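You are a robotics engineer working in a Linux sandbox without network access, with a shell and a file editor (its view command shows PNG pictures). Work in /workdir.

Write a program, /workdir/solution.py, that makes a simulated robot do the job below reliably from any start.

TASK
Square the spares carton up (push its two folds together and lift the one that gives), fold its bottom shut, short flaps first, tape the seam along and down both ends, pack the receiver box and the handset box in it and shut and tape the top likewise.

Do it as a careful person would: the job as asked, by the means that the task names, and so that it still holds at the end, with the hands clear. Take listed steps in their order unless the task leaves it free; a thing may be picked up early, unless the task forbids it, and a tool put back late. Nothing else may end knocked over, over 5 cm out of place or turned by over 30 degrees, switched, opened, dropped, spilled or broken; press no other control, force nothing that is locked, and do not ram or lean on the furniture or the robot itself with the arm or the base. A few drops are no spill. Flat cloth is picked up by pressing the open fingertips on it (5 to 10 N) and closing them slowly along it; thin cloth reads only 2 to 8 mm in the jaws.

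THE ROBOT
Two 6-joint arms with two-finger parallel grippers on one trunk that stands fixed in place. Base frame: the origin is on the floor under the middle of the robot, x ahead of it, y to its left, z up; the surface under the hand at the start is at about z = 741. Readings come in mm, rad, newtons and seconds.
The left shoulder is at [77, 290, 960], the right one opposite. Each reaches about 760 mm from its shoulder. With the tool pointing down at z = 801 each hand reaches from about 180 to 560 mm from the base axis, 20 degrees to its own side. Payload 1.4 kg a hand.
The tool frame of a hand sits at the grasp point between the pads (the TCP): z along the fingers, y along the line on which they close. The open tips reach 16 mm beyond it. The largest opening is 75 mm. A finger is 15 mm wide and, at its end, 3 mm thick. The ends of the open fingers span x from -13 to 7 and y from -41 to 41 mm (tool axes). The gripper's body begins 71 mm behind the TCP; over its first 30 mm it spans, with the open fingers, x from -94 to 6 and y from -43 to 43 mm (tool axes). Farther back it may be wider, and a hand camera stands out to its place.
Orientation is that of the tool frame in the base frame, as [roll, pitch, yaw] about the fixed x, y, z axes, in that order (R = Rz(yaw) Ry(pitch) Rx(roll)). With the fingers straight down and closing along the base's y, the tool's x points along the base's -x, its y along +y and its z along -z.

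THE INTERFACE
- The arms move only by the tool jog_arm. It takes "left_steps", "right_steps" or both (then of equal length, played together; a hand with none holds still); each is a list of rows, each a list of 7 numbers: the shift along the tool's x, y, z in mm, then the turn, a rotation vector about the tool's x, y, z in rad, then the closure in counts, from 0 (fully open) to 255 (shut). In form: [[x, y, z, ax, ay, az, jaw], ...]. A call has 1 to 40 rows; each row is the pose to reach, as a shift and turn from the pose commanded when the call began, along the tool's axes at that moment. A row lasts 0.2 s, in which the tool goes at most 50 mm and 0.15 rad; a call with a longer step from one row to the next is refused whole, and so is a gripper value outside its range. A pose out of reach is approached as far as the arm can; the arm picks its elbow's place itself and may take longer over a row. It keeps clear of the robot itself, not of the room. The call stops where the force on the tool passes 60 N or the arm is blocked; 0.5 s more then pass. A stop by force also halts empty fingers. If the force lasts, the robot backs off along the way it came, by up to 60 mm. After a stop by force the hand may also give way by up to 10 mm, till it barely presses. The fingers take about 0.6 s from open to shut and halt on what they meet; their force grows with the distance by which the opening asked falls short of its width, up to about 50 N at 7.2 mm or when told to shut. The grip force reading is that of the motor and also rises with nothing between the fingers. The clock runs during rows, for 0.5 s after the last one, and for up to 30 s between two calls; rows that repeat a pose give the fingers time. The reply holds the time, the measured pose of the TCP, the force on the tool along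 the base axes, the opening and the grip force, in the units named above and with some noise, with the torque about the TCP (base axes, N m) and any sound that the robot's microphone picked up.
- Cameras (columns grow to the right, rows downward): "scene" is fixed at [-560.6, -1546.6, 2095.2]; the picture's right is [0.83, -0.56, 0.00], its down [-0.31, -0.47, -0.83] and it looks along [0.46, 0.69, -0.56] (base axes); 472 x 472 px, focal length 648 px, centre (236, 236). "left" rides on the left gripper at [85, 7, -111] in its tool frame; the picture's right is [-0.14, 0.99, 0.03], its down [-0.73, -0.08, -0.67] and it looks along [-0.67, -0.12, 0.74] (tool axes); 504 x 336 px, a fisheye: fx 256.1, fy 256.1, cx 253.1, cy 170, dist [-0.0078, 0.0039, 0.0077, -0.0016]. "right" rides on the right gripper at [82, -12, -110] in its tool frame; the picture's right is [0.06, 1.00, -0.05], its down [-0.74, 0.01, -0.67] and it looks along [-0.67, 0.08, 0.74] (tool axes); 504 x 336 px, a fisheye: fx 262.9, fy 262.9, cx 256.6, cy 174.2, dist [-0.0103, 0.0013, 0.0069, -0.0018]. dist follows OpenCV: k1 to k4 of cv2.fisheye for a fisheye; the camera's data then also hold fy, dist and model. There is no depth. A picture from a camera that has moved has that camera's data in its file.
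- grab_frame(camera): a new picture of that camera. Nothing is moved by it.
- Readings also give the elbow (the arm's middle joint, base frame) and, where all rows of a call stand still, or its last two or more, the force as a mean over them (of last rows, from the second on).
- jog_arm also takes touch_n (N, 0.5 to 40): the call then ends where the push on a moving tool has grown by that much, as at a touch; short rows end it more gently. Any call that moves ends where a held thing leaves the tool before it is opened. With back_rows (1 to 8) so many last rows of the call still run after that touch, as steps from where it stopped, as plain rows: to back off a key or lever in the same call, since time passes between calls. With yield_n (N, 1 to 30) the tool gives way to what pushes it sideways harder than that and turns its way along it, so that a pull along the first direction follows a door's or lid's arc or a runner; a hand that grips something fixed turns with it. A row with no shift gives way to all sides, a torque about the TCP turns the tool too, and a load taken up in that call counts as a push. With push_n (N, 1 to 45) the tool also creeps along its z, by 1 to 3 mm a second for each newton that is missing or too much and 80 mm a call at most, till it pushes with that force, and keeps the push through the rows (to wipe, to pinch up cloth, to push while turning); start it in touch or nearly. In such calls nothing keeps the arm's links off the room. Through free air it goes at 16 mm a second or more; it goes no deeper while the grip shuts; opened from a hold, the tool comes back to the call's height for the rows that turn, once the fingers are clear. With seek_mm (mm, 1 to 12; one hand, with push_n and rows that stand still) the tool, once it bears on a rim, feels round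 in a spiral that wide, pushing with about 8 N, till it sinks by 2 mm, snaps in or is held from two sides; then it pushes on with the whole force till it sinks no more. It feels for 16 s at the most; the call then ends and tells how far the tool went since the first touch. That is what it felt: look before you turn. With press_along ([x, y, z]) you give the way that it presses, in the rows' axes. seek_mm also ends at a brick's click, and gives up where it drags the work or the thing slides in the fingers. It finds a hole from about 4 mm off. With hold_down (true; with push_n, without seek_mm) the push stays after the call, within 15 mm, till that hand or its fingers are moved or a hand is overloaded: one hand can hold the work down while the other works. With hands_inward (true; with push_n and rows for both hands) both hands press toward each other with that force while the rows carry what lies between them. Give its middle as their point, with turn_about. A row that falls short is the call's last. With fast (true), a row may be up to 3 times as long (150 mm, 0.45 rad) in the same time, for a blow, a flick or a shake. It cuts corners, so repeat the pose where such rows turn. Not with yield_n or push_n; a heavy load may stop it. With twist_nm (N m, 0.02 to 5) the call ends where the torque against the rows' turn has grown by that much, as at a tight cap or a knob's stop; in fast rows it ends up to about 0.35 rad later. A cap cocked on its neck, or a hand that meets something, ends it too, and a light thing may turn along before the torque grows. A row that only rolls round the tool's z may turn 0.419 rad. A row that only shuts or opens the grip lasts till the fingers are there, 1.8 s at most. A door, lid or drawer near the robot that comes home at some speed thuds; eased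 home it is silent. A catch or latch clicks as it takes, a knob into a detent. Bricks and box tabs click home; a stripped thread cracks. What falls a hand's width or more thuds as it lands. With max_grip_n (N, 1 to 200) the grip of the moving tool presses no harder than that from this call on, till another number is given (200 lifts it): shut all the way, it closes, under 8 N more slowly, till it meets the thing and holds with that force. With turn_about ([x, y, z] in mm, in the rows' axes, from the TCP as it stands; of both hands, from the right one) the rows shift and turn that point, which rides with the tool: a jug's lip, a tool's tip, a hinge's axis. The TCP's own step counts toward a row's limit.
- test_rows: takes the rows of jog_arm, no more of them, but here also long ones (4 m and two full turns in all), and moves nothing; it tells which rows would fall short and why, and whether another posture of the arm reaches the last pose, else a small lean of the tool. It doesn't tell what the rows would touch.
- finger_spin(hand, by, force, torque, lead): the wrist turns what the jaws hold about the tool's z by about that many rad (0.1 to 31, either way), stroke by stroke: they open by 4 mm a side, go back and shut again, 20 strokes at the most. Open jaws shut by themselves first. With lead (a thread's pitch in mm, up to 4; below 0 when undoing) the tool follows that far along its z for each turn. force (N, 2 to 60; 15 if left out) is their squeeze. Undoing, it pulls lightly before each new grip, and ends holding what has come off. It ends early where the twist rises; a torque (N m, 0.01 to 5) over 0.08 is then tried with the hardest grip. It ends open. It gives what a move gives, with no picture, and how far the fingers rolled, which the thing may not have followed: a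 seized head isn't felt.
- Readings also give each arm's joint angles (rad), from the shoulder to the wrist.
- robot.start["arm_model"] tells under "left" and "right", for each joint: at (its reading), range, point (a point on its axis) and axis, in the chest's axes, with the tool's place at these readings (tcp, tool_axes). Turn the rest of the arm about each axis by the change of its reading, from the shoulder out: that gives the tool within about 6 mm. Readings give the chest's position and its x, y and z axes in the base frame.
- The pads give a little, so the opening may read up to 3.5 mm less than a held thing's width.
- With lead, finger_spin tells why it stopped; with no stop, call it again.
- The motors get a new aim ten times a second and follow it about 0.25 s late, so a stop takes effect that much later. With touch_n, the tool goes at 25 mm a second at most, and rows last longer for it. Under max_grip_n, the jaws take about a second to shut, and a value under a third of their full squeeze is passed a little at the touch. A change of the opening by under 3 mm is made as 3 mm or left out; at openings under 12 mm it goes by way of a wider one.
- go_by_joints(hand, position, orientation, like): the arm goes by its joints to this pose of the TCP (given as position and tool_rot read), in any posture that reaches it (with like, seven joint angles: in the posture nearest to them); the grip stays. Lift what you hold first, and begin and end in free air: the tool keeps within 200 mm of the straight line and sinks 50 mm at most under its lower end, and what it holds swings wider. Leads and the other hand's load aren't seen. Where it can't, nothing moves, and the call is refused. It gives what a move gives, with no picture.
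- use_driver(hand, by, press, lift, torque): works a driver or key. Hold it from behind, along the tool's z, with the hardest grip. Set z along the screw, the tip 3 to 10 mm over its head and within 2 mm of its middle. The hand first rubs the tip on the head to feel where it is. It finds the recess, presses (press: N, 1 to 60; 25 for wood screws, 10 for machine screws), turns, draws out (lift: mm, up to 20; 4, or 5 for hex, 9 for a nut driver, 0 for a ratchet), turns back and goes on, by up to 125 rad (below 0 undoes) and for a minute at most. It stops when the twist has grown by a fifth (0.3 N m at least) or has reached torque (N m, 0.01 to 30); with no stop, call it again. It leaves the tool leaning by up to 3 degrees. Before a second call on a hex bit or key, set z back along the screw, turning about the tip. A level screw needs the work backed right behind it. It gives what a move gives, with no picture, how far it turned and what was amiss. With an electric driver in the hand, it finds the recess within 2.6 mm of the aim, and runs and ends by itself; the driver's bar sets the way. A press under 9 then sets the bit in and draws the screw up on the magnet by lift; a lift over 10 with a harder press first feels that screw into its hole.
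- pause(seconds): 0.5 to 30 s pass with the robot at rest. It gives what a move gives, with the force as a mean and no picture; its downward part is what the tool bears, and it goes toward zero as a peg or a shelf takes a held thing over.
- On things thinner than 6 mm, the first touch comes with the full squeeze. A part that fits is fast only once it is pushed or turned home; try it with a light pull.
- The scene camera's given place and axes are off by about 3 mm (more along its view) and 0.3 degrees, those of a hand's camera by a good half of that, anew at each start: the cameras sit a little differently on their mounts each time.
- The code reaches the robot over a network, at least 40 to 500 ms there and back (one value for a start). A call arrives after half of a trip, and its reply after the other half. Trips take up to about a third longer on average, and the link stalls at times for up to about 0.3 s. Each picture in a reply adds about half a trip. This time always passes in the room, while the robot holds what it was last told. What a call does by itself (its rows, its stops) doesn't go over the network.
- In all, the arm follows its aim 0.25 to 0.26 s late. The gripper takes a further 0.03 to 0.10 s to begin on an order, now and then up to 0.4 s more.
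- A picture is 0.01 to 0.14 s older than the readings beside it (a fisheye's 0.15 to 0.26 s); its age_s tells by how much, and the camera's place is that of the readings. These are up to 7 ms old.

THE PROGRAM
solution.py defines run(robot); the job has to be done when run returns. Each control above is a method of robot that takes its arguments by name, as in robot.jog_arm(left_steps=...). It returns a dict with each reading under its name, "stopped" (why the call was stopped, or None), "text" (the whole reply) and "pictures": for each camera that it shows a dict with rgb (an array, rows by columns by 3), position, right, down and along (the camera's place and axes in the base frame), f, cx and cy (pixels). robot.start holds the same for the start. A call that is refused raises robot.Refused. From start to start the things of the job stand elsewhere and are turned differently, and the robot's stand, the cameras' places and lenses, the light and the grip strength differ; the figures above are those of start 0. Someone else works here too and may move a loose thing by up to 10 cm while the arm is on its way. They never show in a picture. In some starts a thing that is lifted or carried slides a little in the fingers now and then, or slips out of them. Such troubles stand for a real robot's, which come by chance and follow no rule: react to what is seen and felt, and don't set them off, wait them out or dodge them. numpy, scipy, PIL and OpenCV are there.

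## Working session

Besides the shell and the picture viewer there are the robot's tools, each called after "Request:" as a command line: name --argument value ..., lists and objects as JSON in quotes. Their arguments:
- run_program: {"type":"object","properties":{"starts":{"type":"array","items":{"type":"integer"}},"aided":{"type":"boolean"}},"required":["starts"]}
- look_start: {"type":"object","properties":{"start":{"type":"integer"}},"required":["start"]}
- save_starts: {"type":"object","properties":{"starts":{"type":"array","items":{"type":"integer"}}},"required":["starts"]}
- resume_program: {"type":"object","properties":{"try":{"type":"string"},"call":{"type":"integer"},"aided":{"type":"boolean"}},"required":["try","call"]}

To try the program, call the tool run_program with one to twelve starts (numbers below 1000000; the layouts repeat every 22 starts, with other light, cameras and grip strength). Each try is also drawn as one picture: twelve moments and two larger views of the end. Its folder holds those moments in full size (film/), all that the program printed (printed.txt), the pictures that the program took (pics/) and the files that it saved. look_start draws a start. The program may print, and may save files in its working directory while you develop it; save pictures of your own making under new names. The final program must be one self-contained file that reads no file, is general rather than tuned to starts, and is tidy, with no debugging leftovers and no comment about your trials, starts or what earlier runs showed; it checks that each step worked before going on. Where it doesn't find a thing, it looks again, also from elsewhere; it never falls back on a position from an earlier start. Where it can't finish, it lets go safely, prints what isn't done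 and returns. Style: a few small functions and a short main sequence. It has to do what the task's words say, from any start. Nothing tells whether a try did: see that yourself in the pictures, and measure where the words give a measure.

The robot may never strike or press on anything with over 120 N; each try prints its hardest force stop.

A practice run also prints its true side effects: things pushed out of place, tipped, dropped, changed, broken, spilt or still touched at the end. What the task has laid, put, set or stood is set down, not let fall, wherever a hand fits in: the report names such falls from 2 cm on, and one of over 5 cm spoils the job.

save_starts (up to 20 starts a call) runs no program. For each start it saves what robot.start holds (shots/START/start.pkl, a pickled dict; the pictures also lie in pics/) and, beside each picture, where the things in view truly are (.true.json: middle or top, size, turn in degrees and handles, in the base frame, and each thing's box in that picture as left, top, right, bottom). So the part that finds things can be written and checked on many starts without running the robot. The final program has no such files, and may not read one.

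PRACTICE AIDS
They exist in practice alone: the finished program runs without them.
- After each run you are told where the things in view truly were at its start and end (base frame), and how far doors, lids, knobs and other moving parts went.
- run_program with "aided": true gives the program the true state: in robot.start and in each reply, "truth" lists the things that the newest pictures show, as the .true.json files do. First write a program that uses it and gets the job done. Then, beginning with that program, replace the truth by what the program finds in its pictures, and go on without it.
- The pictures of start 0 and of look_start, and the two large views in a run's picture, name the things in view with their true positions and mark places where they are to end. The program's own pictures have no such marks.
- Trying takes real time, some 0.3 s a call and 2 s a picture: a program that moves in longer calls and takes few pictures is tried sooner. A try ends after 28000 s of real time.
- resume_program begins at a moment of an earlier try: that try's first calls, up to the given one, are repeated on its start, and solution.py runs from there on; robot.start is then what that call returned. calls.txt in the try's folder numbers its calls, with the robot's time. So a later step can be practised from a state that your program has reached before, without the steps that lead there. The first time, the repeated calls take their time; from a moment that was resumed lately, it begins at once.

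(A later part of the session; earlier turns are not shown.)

```bash
cd /workdir; cat dev/job.py
```

```text
WATCH = (10, 10, -35, 75, -55, -95), (25, 0, -30, 75, -65, -80)
FLAT_SPOT, FOLDING_SPOT, TAPING_SPOT, TUMBLING_SPOT = (445, -50, -90), (510, -150, -45), (465, -85, -36), (460, -20, -90)
GUN_SPOT, HAND_ON_GUN = (475, -540, 48), pointing(180, -12)
BOTTOM_UP, UPRIGHT = 173, 104
TRIES = 5


def in_turn(steps):
    """The hands' paths through these steps, each of which gives an aim for each hand."""
    steps = list(steps)
    return {hand: [step[hand] for step in steps] for hand in steps[0]}


def work_spot(rig):
    """Where the carton stands between both hands, clear of the table's front edge."""
    edge = BENCH[(rig.top > 0) & (BENCH[..., 1] == 0)][0, 0]
    return np.clip(edge + 90, 460, 505), -10, -90


def tube(angle):
    """The carton lying on a long wall, with its end walls raised to this angle."""
    lean = 140 * np.array([np.cos(np.radians(angle)), 0, np.sin(np.radians(angle))])
    return [np.vstack([cuboid(206, 241, 6)[0] + share * lean - lean * X / 2 for share in (0, 1)])]


def on_flap(hinge, inward, angle, radius, gap):
    """A point over the outer face of a flap that is folded in by `angle`, and that face's normal."""
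    M = turn(np.cross(Z, inward), angle)
    return hinge + M @ (radius * Z - (4 + gap) * inward), -M @ inward


def standing(top, short, near, far):
    """The carton on end, with walls up to `top` and the short and the two long flaps folded in by these angles."""
    plates = cuboid(200, 140, 6) if top == UPRIGHT else []
    for inward, angle in ((X, short), (-X, short), (Y, near), (-Y, far)):
        hinge, across = (top - 5) * Z - inward * [99, 70, 0], np.cross(Z, inward) * [102, 71, 0]
        wall = [hinge - 4 * inward, hinge * (X + Y) - 4 * inward]
        for ends in (wall, [on_flap(hinge, inward, angle, radius, 0)[0] for radius in (0, 70)]):
            plates.append(np.vstack([ends + across, ends - across]))
    return plates


def see_carton(rig, *shape):
    """Locate the carton from above. Gives the sizes of `shape`."""
    for joints in WATCH:
        sizes = rig.carton.locate(look(rig, [joints]), (130, 130, 50), *shape)
        if sizes is not None:
            return sizes
    raise Trouble("the carton does not look as it should")


def see_flaps(rig, top, near=0, far=0, spread=10):
    return see_carton(rig, lambda *angles: standing(top, *angles), (25, near, far), (65, spread, spread))


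def against(hand, place, poses):
    """Aims that keep the open fingers at this corner or side of the carton through these poses, if within reach."""
    size = np.vstack([solid for solid in hand.rig.carton.solids if solid[:, 2].min() < 1]).max(0)
    corner, tall = place[:2].all(), size[2] > 60
    pitches = (35, 20, 10) if tall else (0, 10, -10, 20, -20, 30, -30) if corner else (20, 10, 0)
    for pitch, roll in itertools.product(pitches, (0, 180)):
        way, depth = [], (28 if corner else -7) - 0.6 * tall * (35 - pitch)
        for x, y, yaw in poses:
            inward = heading(yaw + bearing(-place))
            point = [x, y, hand.rig.table + max(2, size[2] - 40)] + turn(Z, yaw) @ (size * place)
            way.append(tip_at(point + depth * inward, pointing(bearing(inward), pitch, roll), 75, 2 * inward))
        if all(hand.room(aim) > 6 and hand.sign * unit(aim.push)[1] < -0.45 for aim in way):
            before, after = (aim.shifted(-22 * unit(aim.push), push=0 * Z) for aim in (way[0], way[-1]))
            return [before.shifted(80 * Z), before, *way, after, after.shifted(80 * Z)]


def shove(rig, spot):
    """Slide the carton toward the spot between both hands, or else ahead of the one that reaches it."""
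    carton = rig.carton
    start = carton.spot
    by = np.r_[spot[:2] - start[:2], wrap(spot[2] - start[2])]
    plans = [(rig.hands, [*by[:2], np.clip(by[2], -most, most)]) for most in (120, 80, 45, 30, 15)]
    plans.append(([rig.right if by[1] > 0 else rig.left], by * (X + Y) / 2))
    for (hands, step), place, end in itertools.product(plans, (X + Y, X - Y, Y, X), (1, -1)):
        ways = {hand: against(hand, end * hand.sign * place, np.linspace(start, start + step, 6)) for hand in hands}
        if all(ways.values()):
            rig.swing({hand: ways[hand][0] for hand in hands})
            rig.move(ways, 70)
            return carton.put_at(start + step)
    raise Trouble("the carton is out of reach")


def slide(rig, spot, *tolerances):
    for _ in range(8):
        see_carton(rig)
        if rig.carton.is_at(spot, *tolerances):
            return
        shove(rig, spot)
    raise Trouble("the carton does not slide")


def push_folds(rig, start):
    """Push the folds together, lift the one that gives, and work the creases past square so that they stay."""
    left, right, carton = rig.left, rig.right, rig.carton
    u, origin = heading(carton.yaw), carton.at(-70 * heading(start)[0])

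    def stop(along, push=0 * Z, up=0):
        return tip_at(origin + (along - 15) * u + up * Z, pointing(carton.yaw, 50, -90), 0, push)

    def fold(angle, out, up, push=0 * Z, finger=1):
        """The right hand astride the second fold: one finger behind it, the other (-1) over the top."""
        corner = origin + 87 * u + turn(np.cross(u, Z), angle) @ (140 * u)
        return tip_at(corner + out * u + up * Z, pointing(carton.yaw + 180, 22, 90), 70, push, (0, -35 * finger, 16))

    def squeeze(angle, up, force):
        return {left: stop(-102, 0.9 * force * u - (2 + 0.7 * force) * Z), right: fold(angle, -3, up, -force * u)}

    def gives(height):
        up = height
        for out in (30, 15, -8):
            rig.move({right: fold(start, out, up)}, 40)
            up += 0.7 * (fold(start, out, height).tip - right.now().tip)[2]
        way = [squeeze(*step) for step in ((start, up, 0), (start, up, 7), (8, 4, 18), (16, 0, 18), (30, -6, 12),
                                           (50, -10, 7)) if step[0] >= start]
        for done, step in enumerate(way):
            rig.move(step, 40)
            if right.off() > 25:
                rig.move({right: [step[right].but(push=0 * Z) for step in way[done::-1]]}, 60)
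                rig.move({**way[0], right: fold(start, 40, up + 6)})
                return False
        return True

    rig.swing({left: stop(-102, up=60), right: fold(start, 50, 60)})
    rig.move({left: stop(-102, -2 * Z), right: fold(start, 50, -2, -2 * Z)})
    if not start:
        origin[2] = right.now().tip[2]
    check(start > 50 or any(map(gives, [-4] if start else [7, 5, 9])), "the fold does not give")
    rig.move(in_turn(squeeze(max(angle, start), -10, 3.5) for angle in (70, 90, 108)), 40)
    rig.move({right: fold(108, -65, 4, -2 * u - 10 * Z, -1)}, 40)
    rig.move({left: stop(-210, up=15), right: fold(125, -65, 4, -8 * Z, -1)}, 60)
    rig.move({right: fold(136, -65, 4, -8 * Z, -1)}, 40, rest=10)
    rig.move({right: [fold(angle, -65, 4, finger=-1) for angle in (120, 105, 90)]}, 50)
    rig.move({left: stop(-220, up=150), right: right.aim.shifted(40 * u + 60 * Z)})


def square_up(rig):
    def angle():
        seen, = see_carton(rig, tube, [55], [53])
        return seen * (seen > 5)

    if angle() < 25:
        slide(rig, FLAT_SPOT)
    push_folds(rig, angle())
    check(abs(angle() - 90) < 12, "the carton is not square")


def roll_over(rig, depth, height, pivot, lift):
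    """Pinch the end walls at `pivot` (ahead of the middle, above the table) and roll the carton over its far edge."""
    carton = rig.carton
    start, yaw = carton.at(0, depth / 2), carton.yaw
    carton.put_at(work_spot(rig))
    end = carton.at(0, -height / 2)

    def tips(share, force=0, gap=0, up=0):
        slid = min(1, share / 0.8)
        way = yaw + slid * wrap(carton.yaw - yaw)
        edge, M = start + slid * (end - start) + up * Z, turn(Z, way) @ turn(X, -90 * share)
        # The right tip presses higher than the left, against the creases' pull toward flat.
        return {hand: tip_at(edge + M @ ([0, pivot[0] - depth / 2, pivot[1]] - hand.sign * np.array([104 + gap, 0, 6])),
                             pointing(way + 90 - 80 * hand.sign, 78, -hand.sign * (55 + 90 * share)),
                             0, force * hand.sign * heading(way)) for hand in rig.hands}

    rig.swing(tips(0, gap=80, up=130))
    rig.move(tips(0, gap=30))
    rig.move(tips(0), 50)
    rig.move(in_turn(tips(share, 6, up=4 * lift * share * (1 - share)) for share in np.linspace(0, 1, 10)), 60)
    rig.move(in_turn([tips(1), tips(1, gap=30)]), 50)
    rig.move(tips(1, gap=80, up=80))


def tumble(rig, depth, height, pivot, lift):
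    """Give the carton, which is so deep and so high, a quarter turn away from the robot."""
    def turned():
        return see_carton(rig, lambda share: cuboid(206, depth + share * (height - depth),
                                                    height + share * (depth - height)), [0.5], [0.5])[0] > 0.5

    if not turned():
        roll_over(rig, depth, height, pivot, lift)
        check(turned(), "the carton has not rolled over")


def fold_short_flaps(rig, top):
    """Fold both short flaps in, then work each one well past level, so that it stays down."""
    carton = rig.carton

    def press(hand, angle, pitch, force=0, radius=50, gap=0):
        inward = hand.sign * heading(carton.yaw)
        point, normal = on_flap(carton.at(z=top - 6) - 100 * inward, inward, angle, radius, gap)
        return tip_at(point, pointing(bearing(inward) + 2, pitch), 56, -force * normal)

    def both(*args, **kwargs):
        return {hand: press(hand, *args, **kwargs) for hand in rig.hands}

    def overfold(hand, other):
        rig.move({other: press(other, 100, 60, 5, 38)}, 60)
        rig.move({hand: [press(hand, 90, 10, 4), press(hand, 115, 0, 4), press(hand, 140, 0, 4)]}, 60)
        gave = hand.off() < 28
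        rig.move({hand: hand.aim}, rest=48 * gave)
        rig.move({hand: [press(hand, 115, 0), press(hand, 95, 10), press(hand, 90, 38)]}, 60)
        rig.move({other: press(other, 90, 60, 0, 38)}, 60)
        return gave

    rig.swing(both(0, 74, radius=130, gap=65))
    rig.move(both(0, 74, radius=44, gap=55))
    rig.move(in_turn(both(angle, pitch, force, 54) for angle, pitch, force in (
        (-25, 74, 0), (0, 74, 0), (8, 74, 3), (15, 74, 5), (30, 63, 7), (65, 38, 6), (90, 38, 5))), 50)
    check(all(hand.off() < 55 for hand in rig.hands), "the short flaps are blocked")
    to_do = list(itertools.permutations(rig.hands))
    for _ in range(3):
        to_do = [hands for hands in to_do if not overfold(*hands)]
    rig.move({hand: hand.aim.shifted(40 * Z) for hand in rig.hands})
    rig.move(both(0, 60, radius=130, gap=20))
    check(not to_do, "the short flaps stick")


def fold_long_flap(rig, top, side):
    """Pinch the near (0) or far (1) flap at its left end and roll it in. Leaves the carton at the taping spot."""
    left, carton = rig.left, rig.carton

    def pinch(angle, width=0, back=0, force=0):
        inward = heading(carton.yaw + 90 - 180 * side)
        M = turn(np.cross(Z, inward), angle)
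        return Aim(carton.at(-91 - back, z=top - 4) - 72 * inward + M @ (54 * Z), M @ pointing(carton.yaw, 70),
                   width, -force * Z, 0 * Z)

    def gives(angle):
        rig.move({left: pinch(angle, force=10)}, 80)
        return left.off() < 19

    rig.swing({left: pinch(0, 36, 70).shifted(60 * Z)})
    rig.move({left: [pinch(0, 36, 55), pinch(0, 36)]})
    grasp(rig, left, 200)
    check(1.5 < left.width() < 7, "the long flap is not in the fingers")
    carton.put_at(FOLDING_SPOT)
    rig.move({left: pinch(0)})
    folded = all(map(gives, (0, 26, 52, 78)))
    rig.move({left: left.aim}, rest=39 * folded)
    angle = 45 * folded
    rig.move({left: pinch(angle)})
    carton.put_at(TAPING_SPOT if folded else work_spot(rig))
    rig.move({left: [pinch(angle), pinch(angle, 24)]}, rest=2)
    rig.move({left: [pinch(angle, 24, 55), pinch(angle, 24, 55).shifted(90 * Z)]})
    check(folded, "the long flap sticks")


def spread_long_flaps(rig, top):
    """Bend the long flaps outward a little, so that the short ones pass between them."""
    carton = rig.carton

    def tips(along, aside, up, force=0):
        return {hand: tip_at(carton.at(-along * hand.sign, aside * hand.sign, top + up),
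                             pointing(carton.yaw + 90 - 70 * hand.sign, 40), 0, force * hand.sign * heading(carton.yaw + 90))
                for hand in rig.hands}

    way = [tips(50, 50, 130), tips(25, 50, 52), tips(0, 66, 52)]
    rig.swing(way[0])
    rig.move(in_turn([*way[1:], tips(0, 75, 52, 3.5)]), 60, rest=5)
    rig.move(in_turn(way[::-1]), 60)


def fold_three_flaps(rig, top):
    if see_flaps(rig, top)[0] < -5:
        spread_long_flaps(rig, top)
        see_flaps(rig, top)
    fold_short_flaps(rig, top)
    check(see_flaps(rig, top)[0] > 20, "the short flaps do not stay down")
    fold_long_flap(rig, top, 0)


def fold_last_flap(rig, top):
    see_flaps(rig, top, 45)
    fold_long_flap(rig, top, 1)


def lay_tape(rig, top, seat):
    """Hold the long flaps down and roll one strip up the right end, along the seam and down the left end."""
    left, right, carton = rig.left, rig.right, rig.carton
    u, roller_from_grip = heading(carton.yaw), ROLLER - GUN_GRIP + 0.6 * seat

    def roller(along, up, lean, push=0 * Z):
        """The gun with its roller here and its nose down, leaning back by `lean` against the way it goes."""
        R = turn(Z, carton.yaw) @ turn(Y, 90 + lean) @ turn(X, 90) @ HAND_ON_GUN
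        return tip_at(carton.at(along, -4 * (along < -100), top + up), R, 0, push, roller_from_grip @ HAND_ON_GUN)

    def astride(up, width, push=0 * Z):
        return tip_at(carton.at(-60, z=top + up), pointing(carton.yaw, 30), width, push)

    def beside(up, push=0 * Z):
        return tip_at(carton.at(-8, 52, top + up), turn(u, -38) @ pointing(carton.yaw, 28), 0, push)

    def stroke(sound, *aims):
        rig.move({right: aims}, 45); tr(rig)
        check(sound in rig.heard and right.off() < 22, "the tape does not run as it should")
        rig.heard = ""

    rig.heard = ""
    rig.swing({left: astride(85, 72), right: roller(150, 40, 8)})
    rig.move({left: [astride(36, 66), astride(20, 44, -10 * Z), astride(0, 36, -18 * Z)]}, 40)
    check(left.now().tip[2] < left.aim.tip[2] + 10, "the long flaps do not shut")
    slip = seat_of_gun(rig) - seat
    check(np.linalg.norm(slip) < 3.2, "the tape gun has slipped in the fingers")
    roller_from_grip += 1.5 * slip * Z
    rig.move({right: [roller(135, -38, 8), roller(115, -38, 8)]}, 60)
    rig.move({left: astride(0, 36, 4 * u - 18 * Z), right: roller(115, -38, 8, -5 * u)}, 40)
    stroke("rip", roller(115, -6, 8, -5 * u))
    rig.move({left: astride(0, 36, -18 * Z), right: roller(120, -6, 8)}, 40)
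    rig.move({right: [roller(120, 28, 8), roller(88, 28, 8), roller(88, 12, 8), roller(88, 12, 8, -6 * Z)]}, 40); tr(rig)
    stroke("rip", roller(20, 12, 8, -6 * Z))
    rig.move({left: [astride(0, 36), astride(20, 36), beside(20), beside(0), beside(0, -20 * Z)]}, 60)
    stroke("rip", roller(-40, 12, -25, -6 * Z), roller(-92, 12, -55, -5 * Z))
    rig.move({right: [roller(-92, 18, -55), roller(-130, 18, -55), roller(-130, -10, -55), roller(-115, -10, -55)]}, 40)
    rig.move({left: beside(0, -4 * u - 20 * Z), right: roller(-115, -10, -55, 5 * u)}, 40)
    stroke("rip", roller(-115, -42, -55, 5 * u))
    stroke("snap", roller(-115, -42, -35, 5 * u))
    rig.move({left: beside(0, -20 * Z), right: roller(-120, -42, -35)}, 40)
    rig.move({left: [beside(0), beside(80)], right: [roller(-145, -42, -35)] * 2}, 60)
    rig.swing({left: posture(left, WATCH[0])})
    rig.move({right: [roller(-145, 60, -35), roller(150, 60, 8)]})


def seat_of_gun(rig):
    """How far, in its own axes, the hub of the held gun is from where the grip should put it."""
    aim, hub = rig.right.now(), HANDLE_AND_HUB[1] - GUN_GRIP
    seat, clarity = fit([View(rig.right)], rig.colours.blue,
                        lambda *off: [aim.p + (hub + off) @ HAND_ON_GUN @ aim.R.T], (0, 0, 0), (25, 6, 15))
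    check(clarity > 0.6 and (abs(seat) < (20, 5, 13)).all(), "the tape gun sits badly in the fingers")
    return seat


def warmth(rig, grid):
    return mosaic(list(map(View, rig.hands)), lambda view: rig.colours.of(view)[2], grid)


def is_taped(rig, top):
    """Whether the seam looks warmer than the card beside it, all along."""
    grid = np.array([[rig.carton.at(along, aside, top) for along in range(-84, 85, 12)] for aside in (0, -50, 50)])
    seam, near, far = warmth(rig, grid)
    return (seam - (near + far) / 2).min() > 0.12


def tape(rig, top):
    gun, right = rig.gun, rig.right
    move_gun(rig, GUN_SPOT)
    see_flaps(rig, top, 62, 62, 28)
    slide(rig, TAPING_SPOT)
    take(rig, right, gun, lambda: Aim(gun.at(*GUN_GRIP), turn(Z, gun.yaw) @ HAND_ON_GUN, 75, at=0 * Z))
    seat = seat_of_gun(rig)
    rig.move({right: [right.aim.shifted(70 * Z), right.aim.shifted([-60, 60, 190])]})
    see_carton(rig)
    check(rig.carton.is_at(TAPING_SPOT, 40, 12), "the carton has moved")
    lay_tape(rig, top, seat)
    put(rig, right, right.taken_at)
    check(see_flaps(rig, top, 62, 62, 28)[2] > 70 and is_taped(rig, top), "the tape does not hold")


def spread_short_flaps(rig):
    """Bend the short flaps outward, so that a hand fits into the carton."""
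    carton = rig.carton

    def tips(along, up, force=0):
        return {hand: tip_at(carton.at(-along * hand.sign, 0, UPRIGHT + up), pointing(carton.yaw + 90 - 90 * hand.sign, 40),
                             50, -force * (Z + hand.sign * heading(carton.yaw))) for hand in rig.hands}

    see_flaps(rig, UPRIGHT)
    rig.swing(tips(70, 110))
    rig.move(in_turn([tips(70, 45), tips(110, 38, 2), tips(140, 15, 3)]), 60, rest=5)
    rig.move(in_turn([tips(110, 50), tips(110, 110)]))
    check(see_flaps(rig, UPRIGHT)[0] < -15, "the short flaps do not stay spread")


def lay_in(rig, box, side):
    """Lay the box along the near (-1) or the far (1) wall, with the hand leaning away from that wall."""
    left, carton = rig.left, rig.carton

    def grip():
        return Aim(box.at(*box.grip), pointing(wrap(box.yaw, 180), 10), 75, at=0 * Z)

    def inside(up, aside, width=0):
        R = turn(heading(carton.yaw), 15 * side * aside) @ pointing(carton.yaw, 10)
        return Aim(carton.at(10, 44 * side * aside, up), R, width, at=0 * Z)

    if left.room(grip()) < 8:
        park(rig, box, BESIDE_WORK)
    take(rig, left, box, grip)
    rig.move({left: left.aim.shifted(210 * Z)})
    see_carton(rig)
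    way = (240, 0), (100, 0), (88, 1), (39, 1)
    rig.swing({left: inside(*way[0])})
    for done, step in enumerate(way[1:]):
        rig.move({left: inside(*step)}, 60)
        if left.off() > 19:
            rig.move({left: [inside(*step) for step in way[done::-1]]}, 60)
            raise Trouble(f"the {box.name} does not go in")
    left.weight, width = 0, left.width() + 8
    rig.move({left: inside(39, 1, width)}, rest=3)
    rig.move({left: [inside(*step, width) for step in way[-2::-1]]}, 60)


def boxes_inside(rig):
    """How many boxes the open carton holds, by the share of its floor that is not brown."""
    see_carton(rig)
    grid = np.array([[rig.carton.at(along, aside, 40) for along in range(-88, 89, 4)] for aside in range(-44, 57, 4)])
    return round(3 * (warmth(rig, grid) < 0.75).mean())


def pack(rig, box):
    before = rig.boxes.index(box)
    if boxes_inside(rig) <= before:
        lay_in(rig, box, 2 * before - 1)
        check(boxes_inside(rig) > before, f"the {box.name} is not in the carton")
    rig.things.remove(box)


def attempt(rig, step, *details):
    """Do a step. After trouble, let go, look round and try it again."""
    for tried in range(TRIES):
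        try:
            if tried:
                let_go(rig)
                look_round(rig)
            return step(rig, *details)
        except Trouble as trouble:
            print(f"Trouble: {trouble}.")
    raise Trouble("a step keeps failing")


def make_room(rig):
    attempt(rig, find_things)
    for box in sorted(rig.boxes, key=lambda box: -box.p[1]):
        attempt(rig, park, box, PARKING)
    attempt(rig, slide, FLAT_SPOT)
    attempt(rig, move_gun, GUN_SPOT)


def erect(rig):
    attempt(rig, square_up)
    attempt(rig, tumble, 241, 146, (-44, 80), 4)


def seal(rig, top):
    for step in (fold_three_flaps, fold_last_flap, tape):
        attempt(rig, step, top)


def fill(rig):
    attempt(rig, slide, TUMBLING_SPOT)
    attempt(rig, tumble, 146, 174, (-52, 140), 11)
    attempt(rig, tumble, 174, 146, (-8, 88), 10)
    attempt(rig, slide, work_spot(rig), 45, 15)
    attempt(rig, spread_short_flaps)
    for box in rig.boxes:
        attempt(rig, pack, box)


def tidy_up(rig):
    attempt(rig, move_gun, rig.gun.home)


JOB = {"making room": make_room,
       "squaring the carton up": erect,
       "shutting and taping the bottom": lambda rig: seal(rig, BOTTOM_UP),
       "packing the boxes": fill,
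       "shutting and taping the top": lambda rig: seal(rig, UPRIGHT),
       "putting the tape gun back": tidy_up}


def run(robot):
    rig, to_do = Rig(robot), list(JOB)
    try:
        while to_do:
            JOB[to_do[0]](rig)
            to_do.pop(0)
        print("The carton is packed and taped.")
    except (Trouble, robot.Refused) as trouble:
        print(f"Giving up: {trouble}. Not done: {', '.join(to_do)}.")
        with contextlib.suppress(Trouble, robot.Refused):
            let_go(rig)
```

```bash
cd /workdir; cat dev/handle.py dev/find.py
```

```text
ASIDE = 15, -10, 5, 75, 0, 0
PARKING, BESIDE_WORK, BETWEEN_HANDS = (420, 350), (440, 230), (420, -20)
DRAG_TILT = 68


def grips(hand, thing, spots, most_tilt=20):
    """Aims for one and the same grip on the thing at two spots, with the hand as upright as can be."""
    def at(x, y, yaw, half, lean, along):
        p = [x, y, hand.rig.table] + turn(Z, yaw) @ (thing.grip + along * X)
        for tilt in sorted(range(-most_tilt, most_tilt + 1, 4), key=abs):
            aim = Aim(p, turn(heading(yaw), tilt) @ pointing(yaw, lean, half), 75, at=0 * Z)
            if hand.room(aim.shifted(15 * Z)) > 5:
                return abs(tilt) + abs(lean) / 4, aim
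        return np.inf, None

    ends, leans, alongs = (0, 180), range(-50, 51, 10), [0]
    if thing is hand.rig.gun:
        ends, leans = [0], (10, 20, 30, 40)
    elif most_tilt == DRAG_TILT:
        ends, alongs = [0], (-42, 42)
    options = [(*at(*spots[0], *way), *at(*(spots[1] + end * Z), *way))
               for end, *way in itertools.product(ends, (0, 180), leans, alongs)]
    return min(options, key=lambda option: sum(option[::2]))[1::2]


def looking_at(hand, grip):
    """An aim from which the camera sees the grip's place. The elbow stays bent, since a straight arm reads badly."""
    joints = hand.joints(hand.eased(grip.shifted(grip.R @ [40, 0, -120] + 25 * Z)))
    p, R = forward(hand.shoulder, joints + max(0, -40 - joints[2]) * np.array([0, -0.5, 1, -0.5, 0, 0]))
    return grip.but(p=p, R=R)


def grasp(rig, hand, force):
    rig.play({hand: [hand.aim.but(width=0)] * 6}, max_grip_n=force)


def take(rig, hand, thing, grip):
    """Look at the thing from close by, and grasp it by the aim that `grip` then gives."""
    rig.swing({hand: looking_at(hand, grip())}, rest=SETTLING)
    check(thing.locate([View(hand)]) is not None, f"the {thing.name} is not where it was")
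    aim = grip()
    rig.swing({hand: aim.back(90).shifted(25 * Z)})
    rig.move({hand: [aim.back(45), aim]}, rest=2)
    check(hand.off() < 15, f"the fingers do not get round the {thing.name}")
    grasp(rig, hand, thing.force)
    check(-10 < hand.width() - thing.across < 22, f"the {thing.name} is not in the fingers")
    hand.weight, hand.weight_at, hand.taken_at = thing.weight, (thing.at(z=25) - aim.p) @ aim.R, aim


def release(rig, hand, aim):
    hand.weight = 0
    rig.move({hand: aim}, rest=3)
    rig.move({hand: [aim.back(45), looking_at(hand, aim)]}, rest=SETTLING)


def put(rig, hand, aim):
    """Set what the hand holds down by this aim."""
    rig.swing({hand: aim.shifted(70 * Z, width=0)})
    rig.move({hand: [aim.shifted(30 * Z, width=0), aim.shifted(-2 * Z, width=0)]})
    release(rig, hand, aim)


def carry(rig, hand, thing, spot, drag=False):
    """Carry the thing to the spot, or drag it there with the hand aslant, which reaches farther."""
    def aims():
        pair = grips(hand, thing, (thing.spot, spot), DRAG_TILT if drag else 20)
        check(all(pair), f"the {thing.name} is out of reach")
        aslant = max(pair, key=lambda aim: aim.R[2, 2])
        return [aim.shifted(4 * Z, R=aslant.R, width=min(75, thing.across + 32)) for aim in pair] if drag else pair

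    if thing.is_at(spot, 20):
        return
    rig.swing({other: posture(other, ASIDE) for other in rig.hands if other is not hand})
    take(rig, hand, thing, lambda: aims()[0])
    if drag:
        rig.move({hand: aims()[1].but(width=0)}, 60)
        release(rig, hand, aims()[1])
    else:
        rig.move({hand: hand.aim.shifted(70 * Z)})
        put(rig, hand, aims()[1])
    thing.put_at(spot)
    check(thing.locate([View(hand)], (50, 50, 30)) is not None, f"the {thing.name} is not where it was put")


def within_reach(hand, thing, place):
    """The place, or one so much nearer to the shoulder that the hand can lift the thing from it."""
    inward = unit((hand.shoulder[0] - place) * (X + Y))
    spots = (place + mm * inward for mm in (0, *range(60, 300, 30)))
    return next((spot for spot in spots if all(grips(hand, thing, (spot, spot), 12))), place)


def move_gun(rig, spot):
    right, gun = rig.right, rig.gun
    carry(rig, right, gun, within_reach(right, gun, gun.spot), drag=True)
    carry(rig, right, gun, within_reach(right, gun, spot))
    if not gun.is_at(spot, 35, 180):
        carry(rig, right, gun, (*spot[:2], gun.yaw), drag=True)


def free_spot(rig, box, near):
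    """The spot nearest to this point where the box lies on the table, clear of its edges and the other things."""
    free = rig.top.copy()
    for other in set(rig.things) - {box}:
        free[other.covers(15)] = 0
    fits = cv2.filter2D(1 - free, -1, footprint(box.solids, 0, 10)) < 0.5
    check(fits.any(), "there is no room on the table")
    return min(BENCH[fits], key=lambda p: np.linalg.norm(p[:2] - near) + 10 * max(0, near[1] - 30 - p[1]))


def park(rig, box, near):
    """Put the box near this point on the left. The right hand passes it on if the left cannot grip it well."""
    def slant(hand, most_tilt):
        aim, _ = grips(hand, box, (box.spot, box.spot), most_tilt)
        return aim.R[2, 2] if aim else 0

    if not any(slant(hand, 20) for hand in rig.hands):
        hand = min(rig.hands, key=lambda hand: slant(hand, DRAG_TILT))
        carry(rig, hand, box, within_reach(hand, box, box.spot), drag=True)
    between = free_spot(rig, box, BETWEEN_HANDS)
    left_can, right_can = (all(grips(hand, box, (box.spot, between), 8)) for hand in rig.hands)
    if right_can and not left_can:
        carry(rig, rig.right, box, between)
    carry(rig, rig.left, box, free_spot(rig, box, near))


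def let_go(rig):
    """Take the hands off the work, and put back what they carry."""
    for hand in rig.hands:
        hand.weight *= hand.width() > 8
        aim = hand.now().but(push=0 * Z, width=0 if hand.weight else max(hand.width(), 20))
        rig.move({hand: aim}, rest=2)
        aim = aim.back(0 if hand.weight else 30)
        rig.move({hand: [aim, aim.shifted(max(0, rig.table + 270 - aim.tip[2]) * Z)]})
    for hand in rig.hands:
        if hand.weight:
            rig.swing({hand: hand.taken_at.shifted((hand.aim.p - hand.taken_at.p - 100) * Z, width=0)})
            put(rig, hand, hand.taken_at)


def look_round(rig):
    """Find the tape gun and the boxes anew, wherever they have got to."""
    views = look(rig, SURVEY[::-1])
    for thing in rig.things[1:]:
        if not measure(rig, thing, views):
            thing.search(views)
            measure(rig, thing, views)


CELL = 5
BENCH = np.dstack(np.meshgrid(np.arange(150.0, 900, CELL), np.arange(-950.0, 700, CELL), [0.0], indexing="ij"))


def tints(view):
    """How red, how blue and how bright each pixel is, on a log scale."""
    red, green, blue = np.log(cv2.GaussianBlur(view.rgb.astype(np.float32), (0, 0), 0.7) + 4).transpose(2, 0, 1)
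    return np.dstack([red - green, blue - green, np.maximum(green, np.maximum(red, blue))])


def mosaic(views, image, points):
    """For each of a grid of points, the median of what the views' images show there."""
    shown = []
    for view in views:
        hidden = (view.sample(~view.on_fingers(view.grid), points) < 0.99) | (unit(points - view.p)[..., 2] > -0.4)
        values = np.atleast_3d(view.sample(image(view), points))
        shown.append(np.ma.array(values, mask=np.broadcast_to(hidden[..., None], values.shape)))
    return np.ma.median(np.ma.stack(shown), axis=0).filled(np.nan).squeeze()


class Colours:
    """Tells things by their tint against the table's. Each test gives an image from -1 (no) to 1 (yes)."""

    def __init__(self, views, height):
        self.table, self.warmth = {}, {}
        for side in ("left", "right"):
            cells = mosaic([view for view in views if view.side == side], tints, BENCH + height * Z)
            cells = cells[(abs(BENCH[..., 0] - 500) < 140) & (abs(BENCH[..., 1] + 150) < 480) & np.isfinite(cells[..., 0])]
            warmth = cells[:, 0] - cells[:, 1]
            low = np.percentile(warmth, 30)
            self.table[side] = np.median(cells[warmth < low + 0.15], 0)
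            self.warmth[side] = np.median(warmth[warmth > low + 0.3]) - self.table[side] @ [1, -1, 0]

    def of(self, view):
        """Red and blue against the table's, warmth against the card's, and whether it is not the dark robot."""
        red, blue, bright = (tints(view) - self.table[view.side]).transpose(2, 0, 1)
        warm = (red - blue) / self.warmth[view.side]
        return red, blue, warm, (bright > -0.6) | (red < 0.05) | (warm > 0.7) | (warm < -0.4)

    def card(self, view):
        _, _, warm, lit = self.of(view)
        return lit * np.clip(4 * (warm - 0.5), -1, 1)

    def blue(self, view):
        red, blue, _, lit = self.of(view)
        return lit * np.clip(8 * np.minimum(blue - 0.2, blue - red - 0.08), -1, 1)

    def box(self, view):
        red, blue, warm, lit = self.of(view)
        return lit * np.clip(np.minimum(20 * (np.maximum(red, blue) - 0.1), 4 * (0.6 - warm)), -1, 1)

    def bare(self, view):
        red, blue, _, lit = self.of(view)
        return lit * np.clip(20 * (0.09 - np.maximum(abs(red), abs(blue))), -1, 1)


def block(xs, ys, zs):
    return np.array(list(itertools.product(xs, ys, zs)), float)


def disc(x, y, radius, zs):
    return np.array([[x, y, z] + radius * heading(a) for a in range(0, 360, 20) for z in zs])


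def placed(solids, x, y, z, yaw):
    return [solid @ turn(Z, -yaw) + [x, y, z] for solid in solids]


def fit(views, colour, shape, guess, spread):
    """The values, within `spread` of `guess`, for which the convex solids of `shape` best cover this colour.

    Also gives how clearly (up to 1) the colour ends at their outline.
    """
    middle, half = np.vstack(shape(*guess)).mean(0), 320
    views = [view for view in views if (abs(view.pixels(middle) - view.centre) < 1.2 * view.centre).all()] or views
    views = sorted(views, key=lambda view: np.linalg.norm(middle - view.p))[:10]
    grid = np.dstack([*np.indices((2 * half, 2 * half))[::-1] - half, np.full((2 * half, 2 * half), half)])
    axes = [tool_axes(middle - view.p, view.R[:, 1]) for view in views]
    images = [view.sample(colour(view), view.p + grid @ R.T) for view, R in zip(views, axes)]

    def covers(x):
        solids = shape(*x)
        for view, R, image in zip(views, axes, images):
            ahead = [(solid - view.p) @ R for solid in solids]
            corners = [np.int32(16 * half * (1 + d[:, :2] / np.maximum(d[:, 2:], 20))) for d in ahead]
            left, top, wide, high = np.array(cv2.boundingRect(np.vstack(corners))) // 16
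            left, top = np.clip([left - 7, top - 7], 0, 2 * half - 1)
            part = image[top:top + high + 16, left:left + wide + 16]
            mask = np.zeros(part.shape, np.uint8)
            for points in corners:
                cv2.fillConvexPoly(mask, cv2.convexHull(points - np.int32([16 * left, 16 * top])), 1, shift=4)
            yield part, mask

    best = differential_evolution(lambda x: -sum((part * mask).sum() for part, mask in covers(x)),
                                  np.c_[np.subtract(guess, spread), np.add(guess, spread)], x0=guess,
                                  popsize=10, maxiter=80, tol=0, atol=2, polish=False, seed=0).x
    votes = []
    for part, mask in covers(best):
        depth = cv2.distanceTransform(mask, cv2.DIST_L2, 3) - cv2.distanceTransform(1 - mask, cv2.DIST_L2, 3)
        votes += list((part * np.sign(depth))[abs(abs(depth) - 4.5) < 2])
    return best, np.sum(votes) / (np.abs(votes).sum() + 200)


def footprint(solids, yaw, margin=0):
    """The cells round their origin that lie within this margin of the solids."""
    beside = np.ones((121, 121), np.uint8)
    for solid in placed(solids, 0, 0, 0, yaw):
        cv2.fillConvexPoly(beside, cv2.convexHull(np.int32(solid[:, 1::-1] / CELL + 60.5)), 0)
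    return np.float32(cv2.distanceTransform(beside, cv2.DIST_L2, 3) <= margin / CELL)


def cuboid(length, width, height):
    return [block((-length / 2, length / 2), (-width / 2, width / 2), (0, height))]


class Thing:
    """Something on the table: convex solids of a named colour, the rest of it, and their origin and heading.

    What can be carried has a point to grip it by, the force (N) for that grip and a weight (N).
    """

    def __init__(self, rig, name, colour, solids, rest=(), grip=(0, 0, 30), force=12, weight=1.7):
        self.rig, self.name, self.colour, self.solids, self.rest = rig, name, colour, solids, list(rest)
        self.p, self.yaw, self.grip, self.force, self.weight = 0 * Z, 0, grip, force, weight

    @property
    def across(self):
        return np.ptp(self.solids[0][:, 1])

    @property
    def spot(self):
        return np.array([*self.p[:2], self.yaw])

    def is_at(self, spot, mm=30, deg=10):
        return np.linalg.norm(self.p[:2] - spot[:2]) < mm and abs(wrap(self.yaw - spot[2])) < deg

    def at(self, x=0, y=0, z=0):
        return self.p + turn(Z, self.yaw) @ [x, y, z]

    def put_at(self, spot):
        self.p, self.yaw = np.array([*spot[:2], self.rig.table]), spot[2]

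    def covers(self, margin):
        """The cells of the bench within this margin of the thing."""
        origin = np.float32(abs(BENCH - self.p + 1e-6)[..., :2].max(-1) < CELL / 2)
        return cv2.filter2D(origin, -1, footprint(self.solids + self.rest, self.yaw + 180, margin), borderType=0) > 0.5

    def shows(self, view):
        """The test of its colour, undecided where the other things are and, for the low things, off the table."""
        image = np.float32(getattr(self.rig.colours, self.colour)(view))
        if self is not self.rig.carton:
            rays = view.rays(view.grid) @ view.R.T
            points = view.p + rays * (self.rig.table - view.p[2]) / np.minimum(rays[..., 2:], -0.01)
            image *= cv2.remap(self.rig.top, np.float32((points - BENCH[0, 0])[..., 1::-1] / CELL), None, cv2.INTER_LINEAR)
        for other in set(self.rig.things) - {self}:
            for solid in placed(other.solids + other.rest, *other.p, other.yaw) * (other is not self.rig.carton):
                if (unit(solid - view.p) @ view.R[:, 2] > 0.2).all():
                    cv2.fillConvexPoly(image, cv2.convexHull(np.int32(view.pixels(solid))), 0)
        return image

    def search(self, views):
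        """Put it roughly where its colour has its outline and the rest of it is brown, away from the other things."""
        points = BENCH + (self.rig.table + 0.7 * np.vstack(self.solids)[:, 2].max()) * Z
        own, brown = cells = np.nan_to_num([mosaic(views, getattr(self.rig.colours, colour), points)
                                            for colour in (self.colour, "card")]).clip(0) * self.rig.top
        for other in set(self.rig.things) - {self}:
            cells[:, other.covers(15)] = 0

        def score(yaw):
            inner, near, far = (footprint(self.solids, yaw, margin) for margin in (0, 25, 45))
            return cv2.filter2D(own, -1, inner + near - far) + cv2.filter2D(brown, -1, footprint(self.rest, yaw) / 3)

        scores = np.array([score(yaw) for yaw in range(0, 360, 5)])
        step, row, column = np.unravel_index(scores.argmax(), scores.shape)
        self.p, self.yaw = BENCH[row, column] + self.rig.table * Z, wrap(5 * step)

    def locate(self, views, within=(30, 30, 15), shape=None, sizes=(), spread=()):
        """Fit its place and heading, and the sizes of `shape`, to the views. Gives the sizes, or None if unclear."""
        shape = shape or (lambda: self.solids)
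        (x, y, yaw, *sizes), self.clarity = fit(
            views, self.shows, lambda x, y, yaw, *sizes: placed(shape(*sizes), x, y, self.rig.table, yaw),
            [*self.p[:2], self.yaw, *sizes], [*within, *spread])
        if self.clarity < 0.5 or (abs(self.p[:2] - [x, y]) > 0.93 * within[0]).any():
            return None
        self.p, self.yaw, self.solids = np.array([x, y, self.rig.table]), yaw, shape(*sizes)
        return sizes


BOX, BOX_SPREAD = (126, 46, 40), (28, 20, 20)
HANDLE_AND_HUB = [block((-154, -26), (-28, -6), (12, 46)), disc(36, 8.5, 35.5, (52, 55))]
ROLL_AND_NOSE = [disc(36, 8.5, 54, (0, 58)), block((20, 153), (-62, -20), (0, 58))]
ROLLER, GUN_GRIP = np.array([142, -51, 29]), (-50, -17, 26)


def table_top(rig, views):
    """Which cells of the bench lie on the table (1) and which beside it (0)."""
    bare = np.uint8(mosaic(views, rig.colours.bare, BENCH + rig.table * Z) > 0)
    patches, _ = cv2.findContours(cv2.erode(bare, np.ones((3, 3))), cv2.RETR_EXTERNAL, cv2.CHAIN_APPROX_SIMPLE)
    return cv2.fillConvexPoly(np.float32(0 * bare), cv2.convexHull(max(patches, key=cv2.contourArea)), 1)


def measure(rig, thing, views):
    """Whether the views show the thing clearly. A box, which may lie on any long face, is sized anew."""
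    size = (cuboid, BOX, BOX_SPREAD) if thing in rig.boxes else ()
    return thing.locate(views, (30, 30, 15), *size) is not None


def find_things(rig):
    """Find the table, the carton, the tape gun and the boxes."""
    views, rig.table = survey(rig), 741
    rig.colours = Colours(views, rig.table)
    rig.top = table_top(rig, views)
    rig.things = carton, rig.gun, *rig.boxes = [
        Thing(rig, "carton", "card", cuboid(340, 241, 9)),
        Thing(rig, "tape gun", "blue", HANDLE_AND_HUB, ROLL_AND_NOSE, GUN_GRIP, 200, 4),
        Thing(rig, "box", "box", cuboid(*BOX)), Thing(rig, "box", "box", cuboid(*BOX))]
    rig.carton = carton
    carton.search(views)
    rig.table = fit(views, rig.colours.card, lambda *x: placed(carton.solids, *x), [*carton.p, carton.yaw], [20, 20, 20, 8])[0][2]
    rig.top = table_top(rig, views)
    for thing in rig.things:
        thing.search(views)
    for thing in rig.things + rig.boxes:
        check(measure(rig, thing, views), f"the {thing.name} is not to be seen")
        thing.home = thing.spot
    # The slits between the upper flaps lie nearer to the fold that stays down.
    across = np.r_[-115:-55:3, 55:115:3]
    points = np.array([[carton.at(along, y, 9) for y in across] for along in np.r_[-40:-20, 20:40]])
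    near, far = np.nanmean(mosaic(views, tints, points)[..., 2], axis=1).reshape(2, -1).min(1)
    carton.yaw = wrap(carton.yaw + 180 * (far < near))
    rig.boxes.sort(key=lambda box: np.nanmean(mosaic(views, tints, BENCH[box.covers(0)][None] + box.at(z=30) * Z) @ [0, -2, 1]))
    rig.boxes[0].name, rig.boxes[1].name = "receiver box", "handset box"
```

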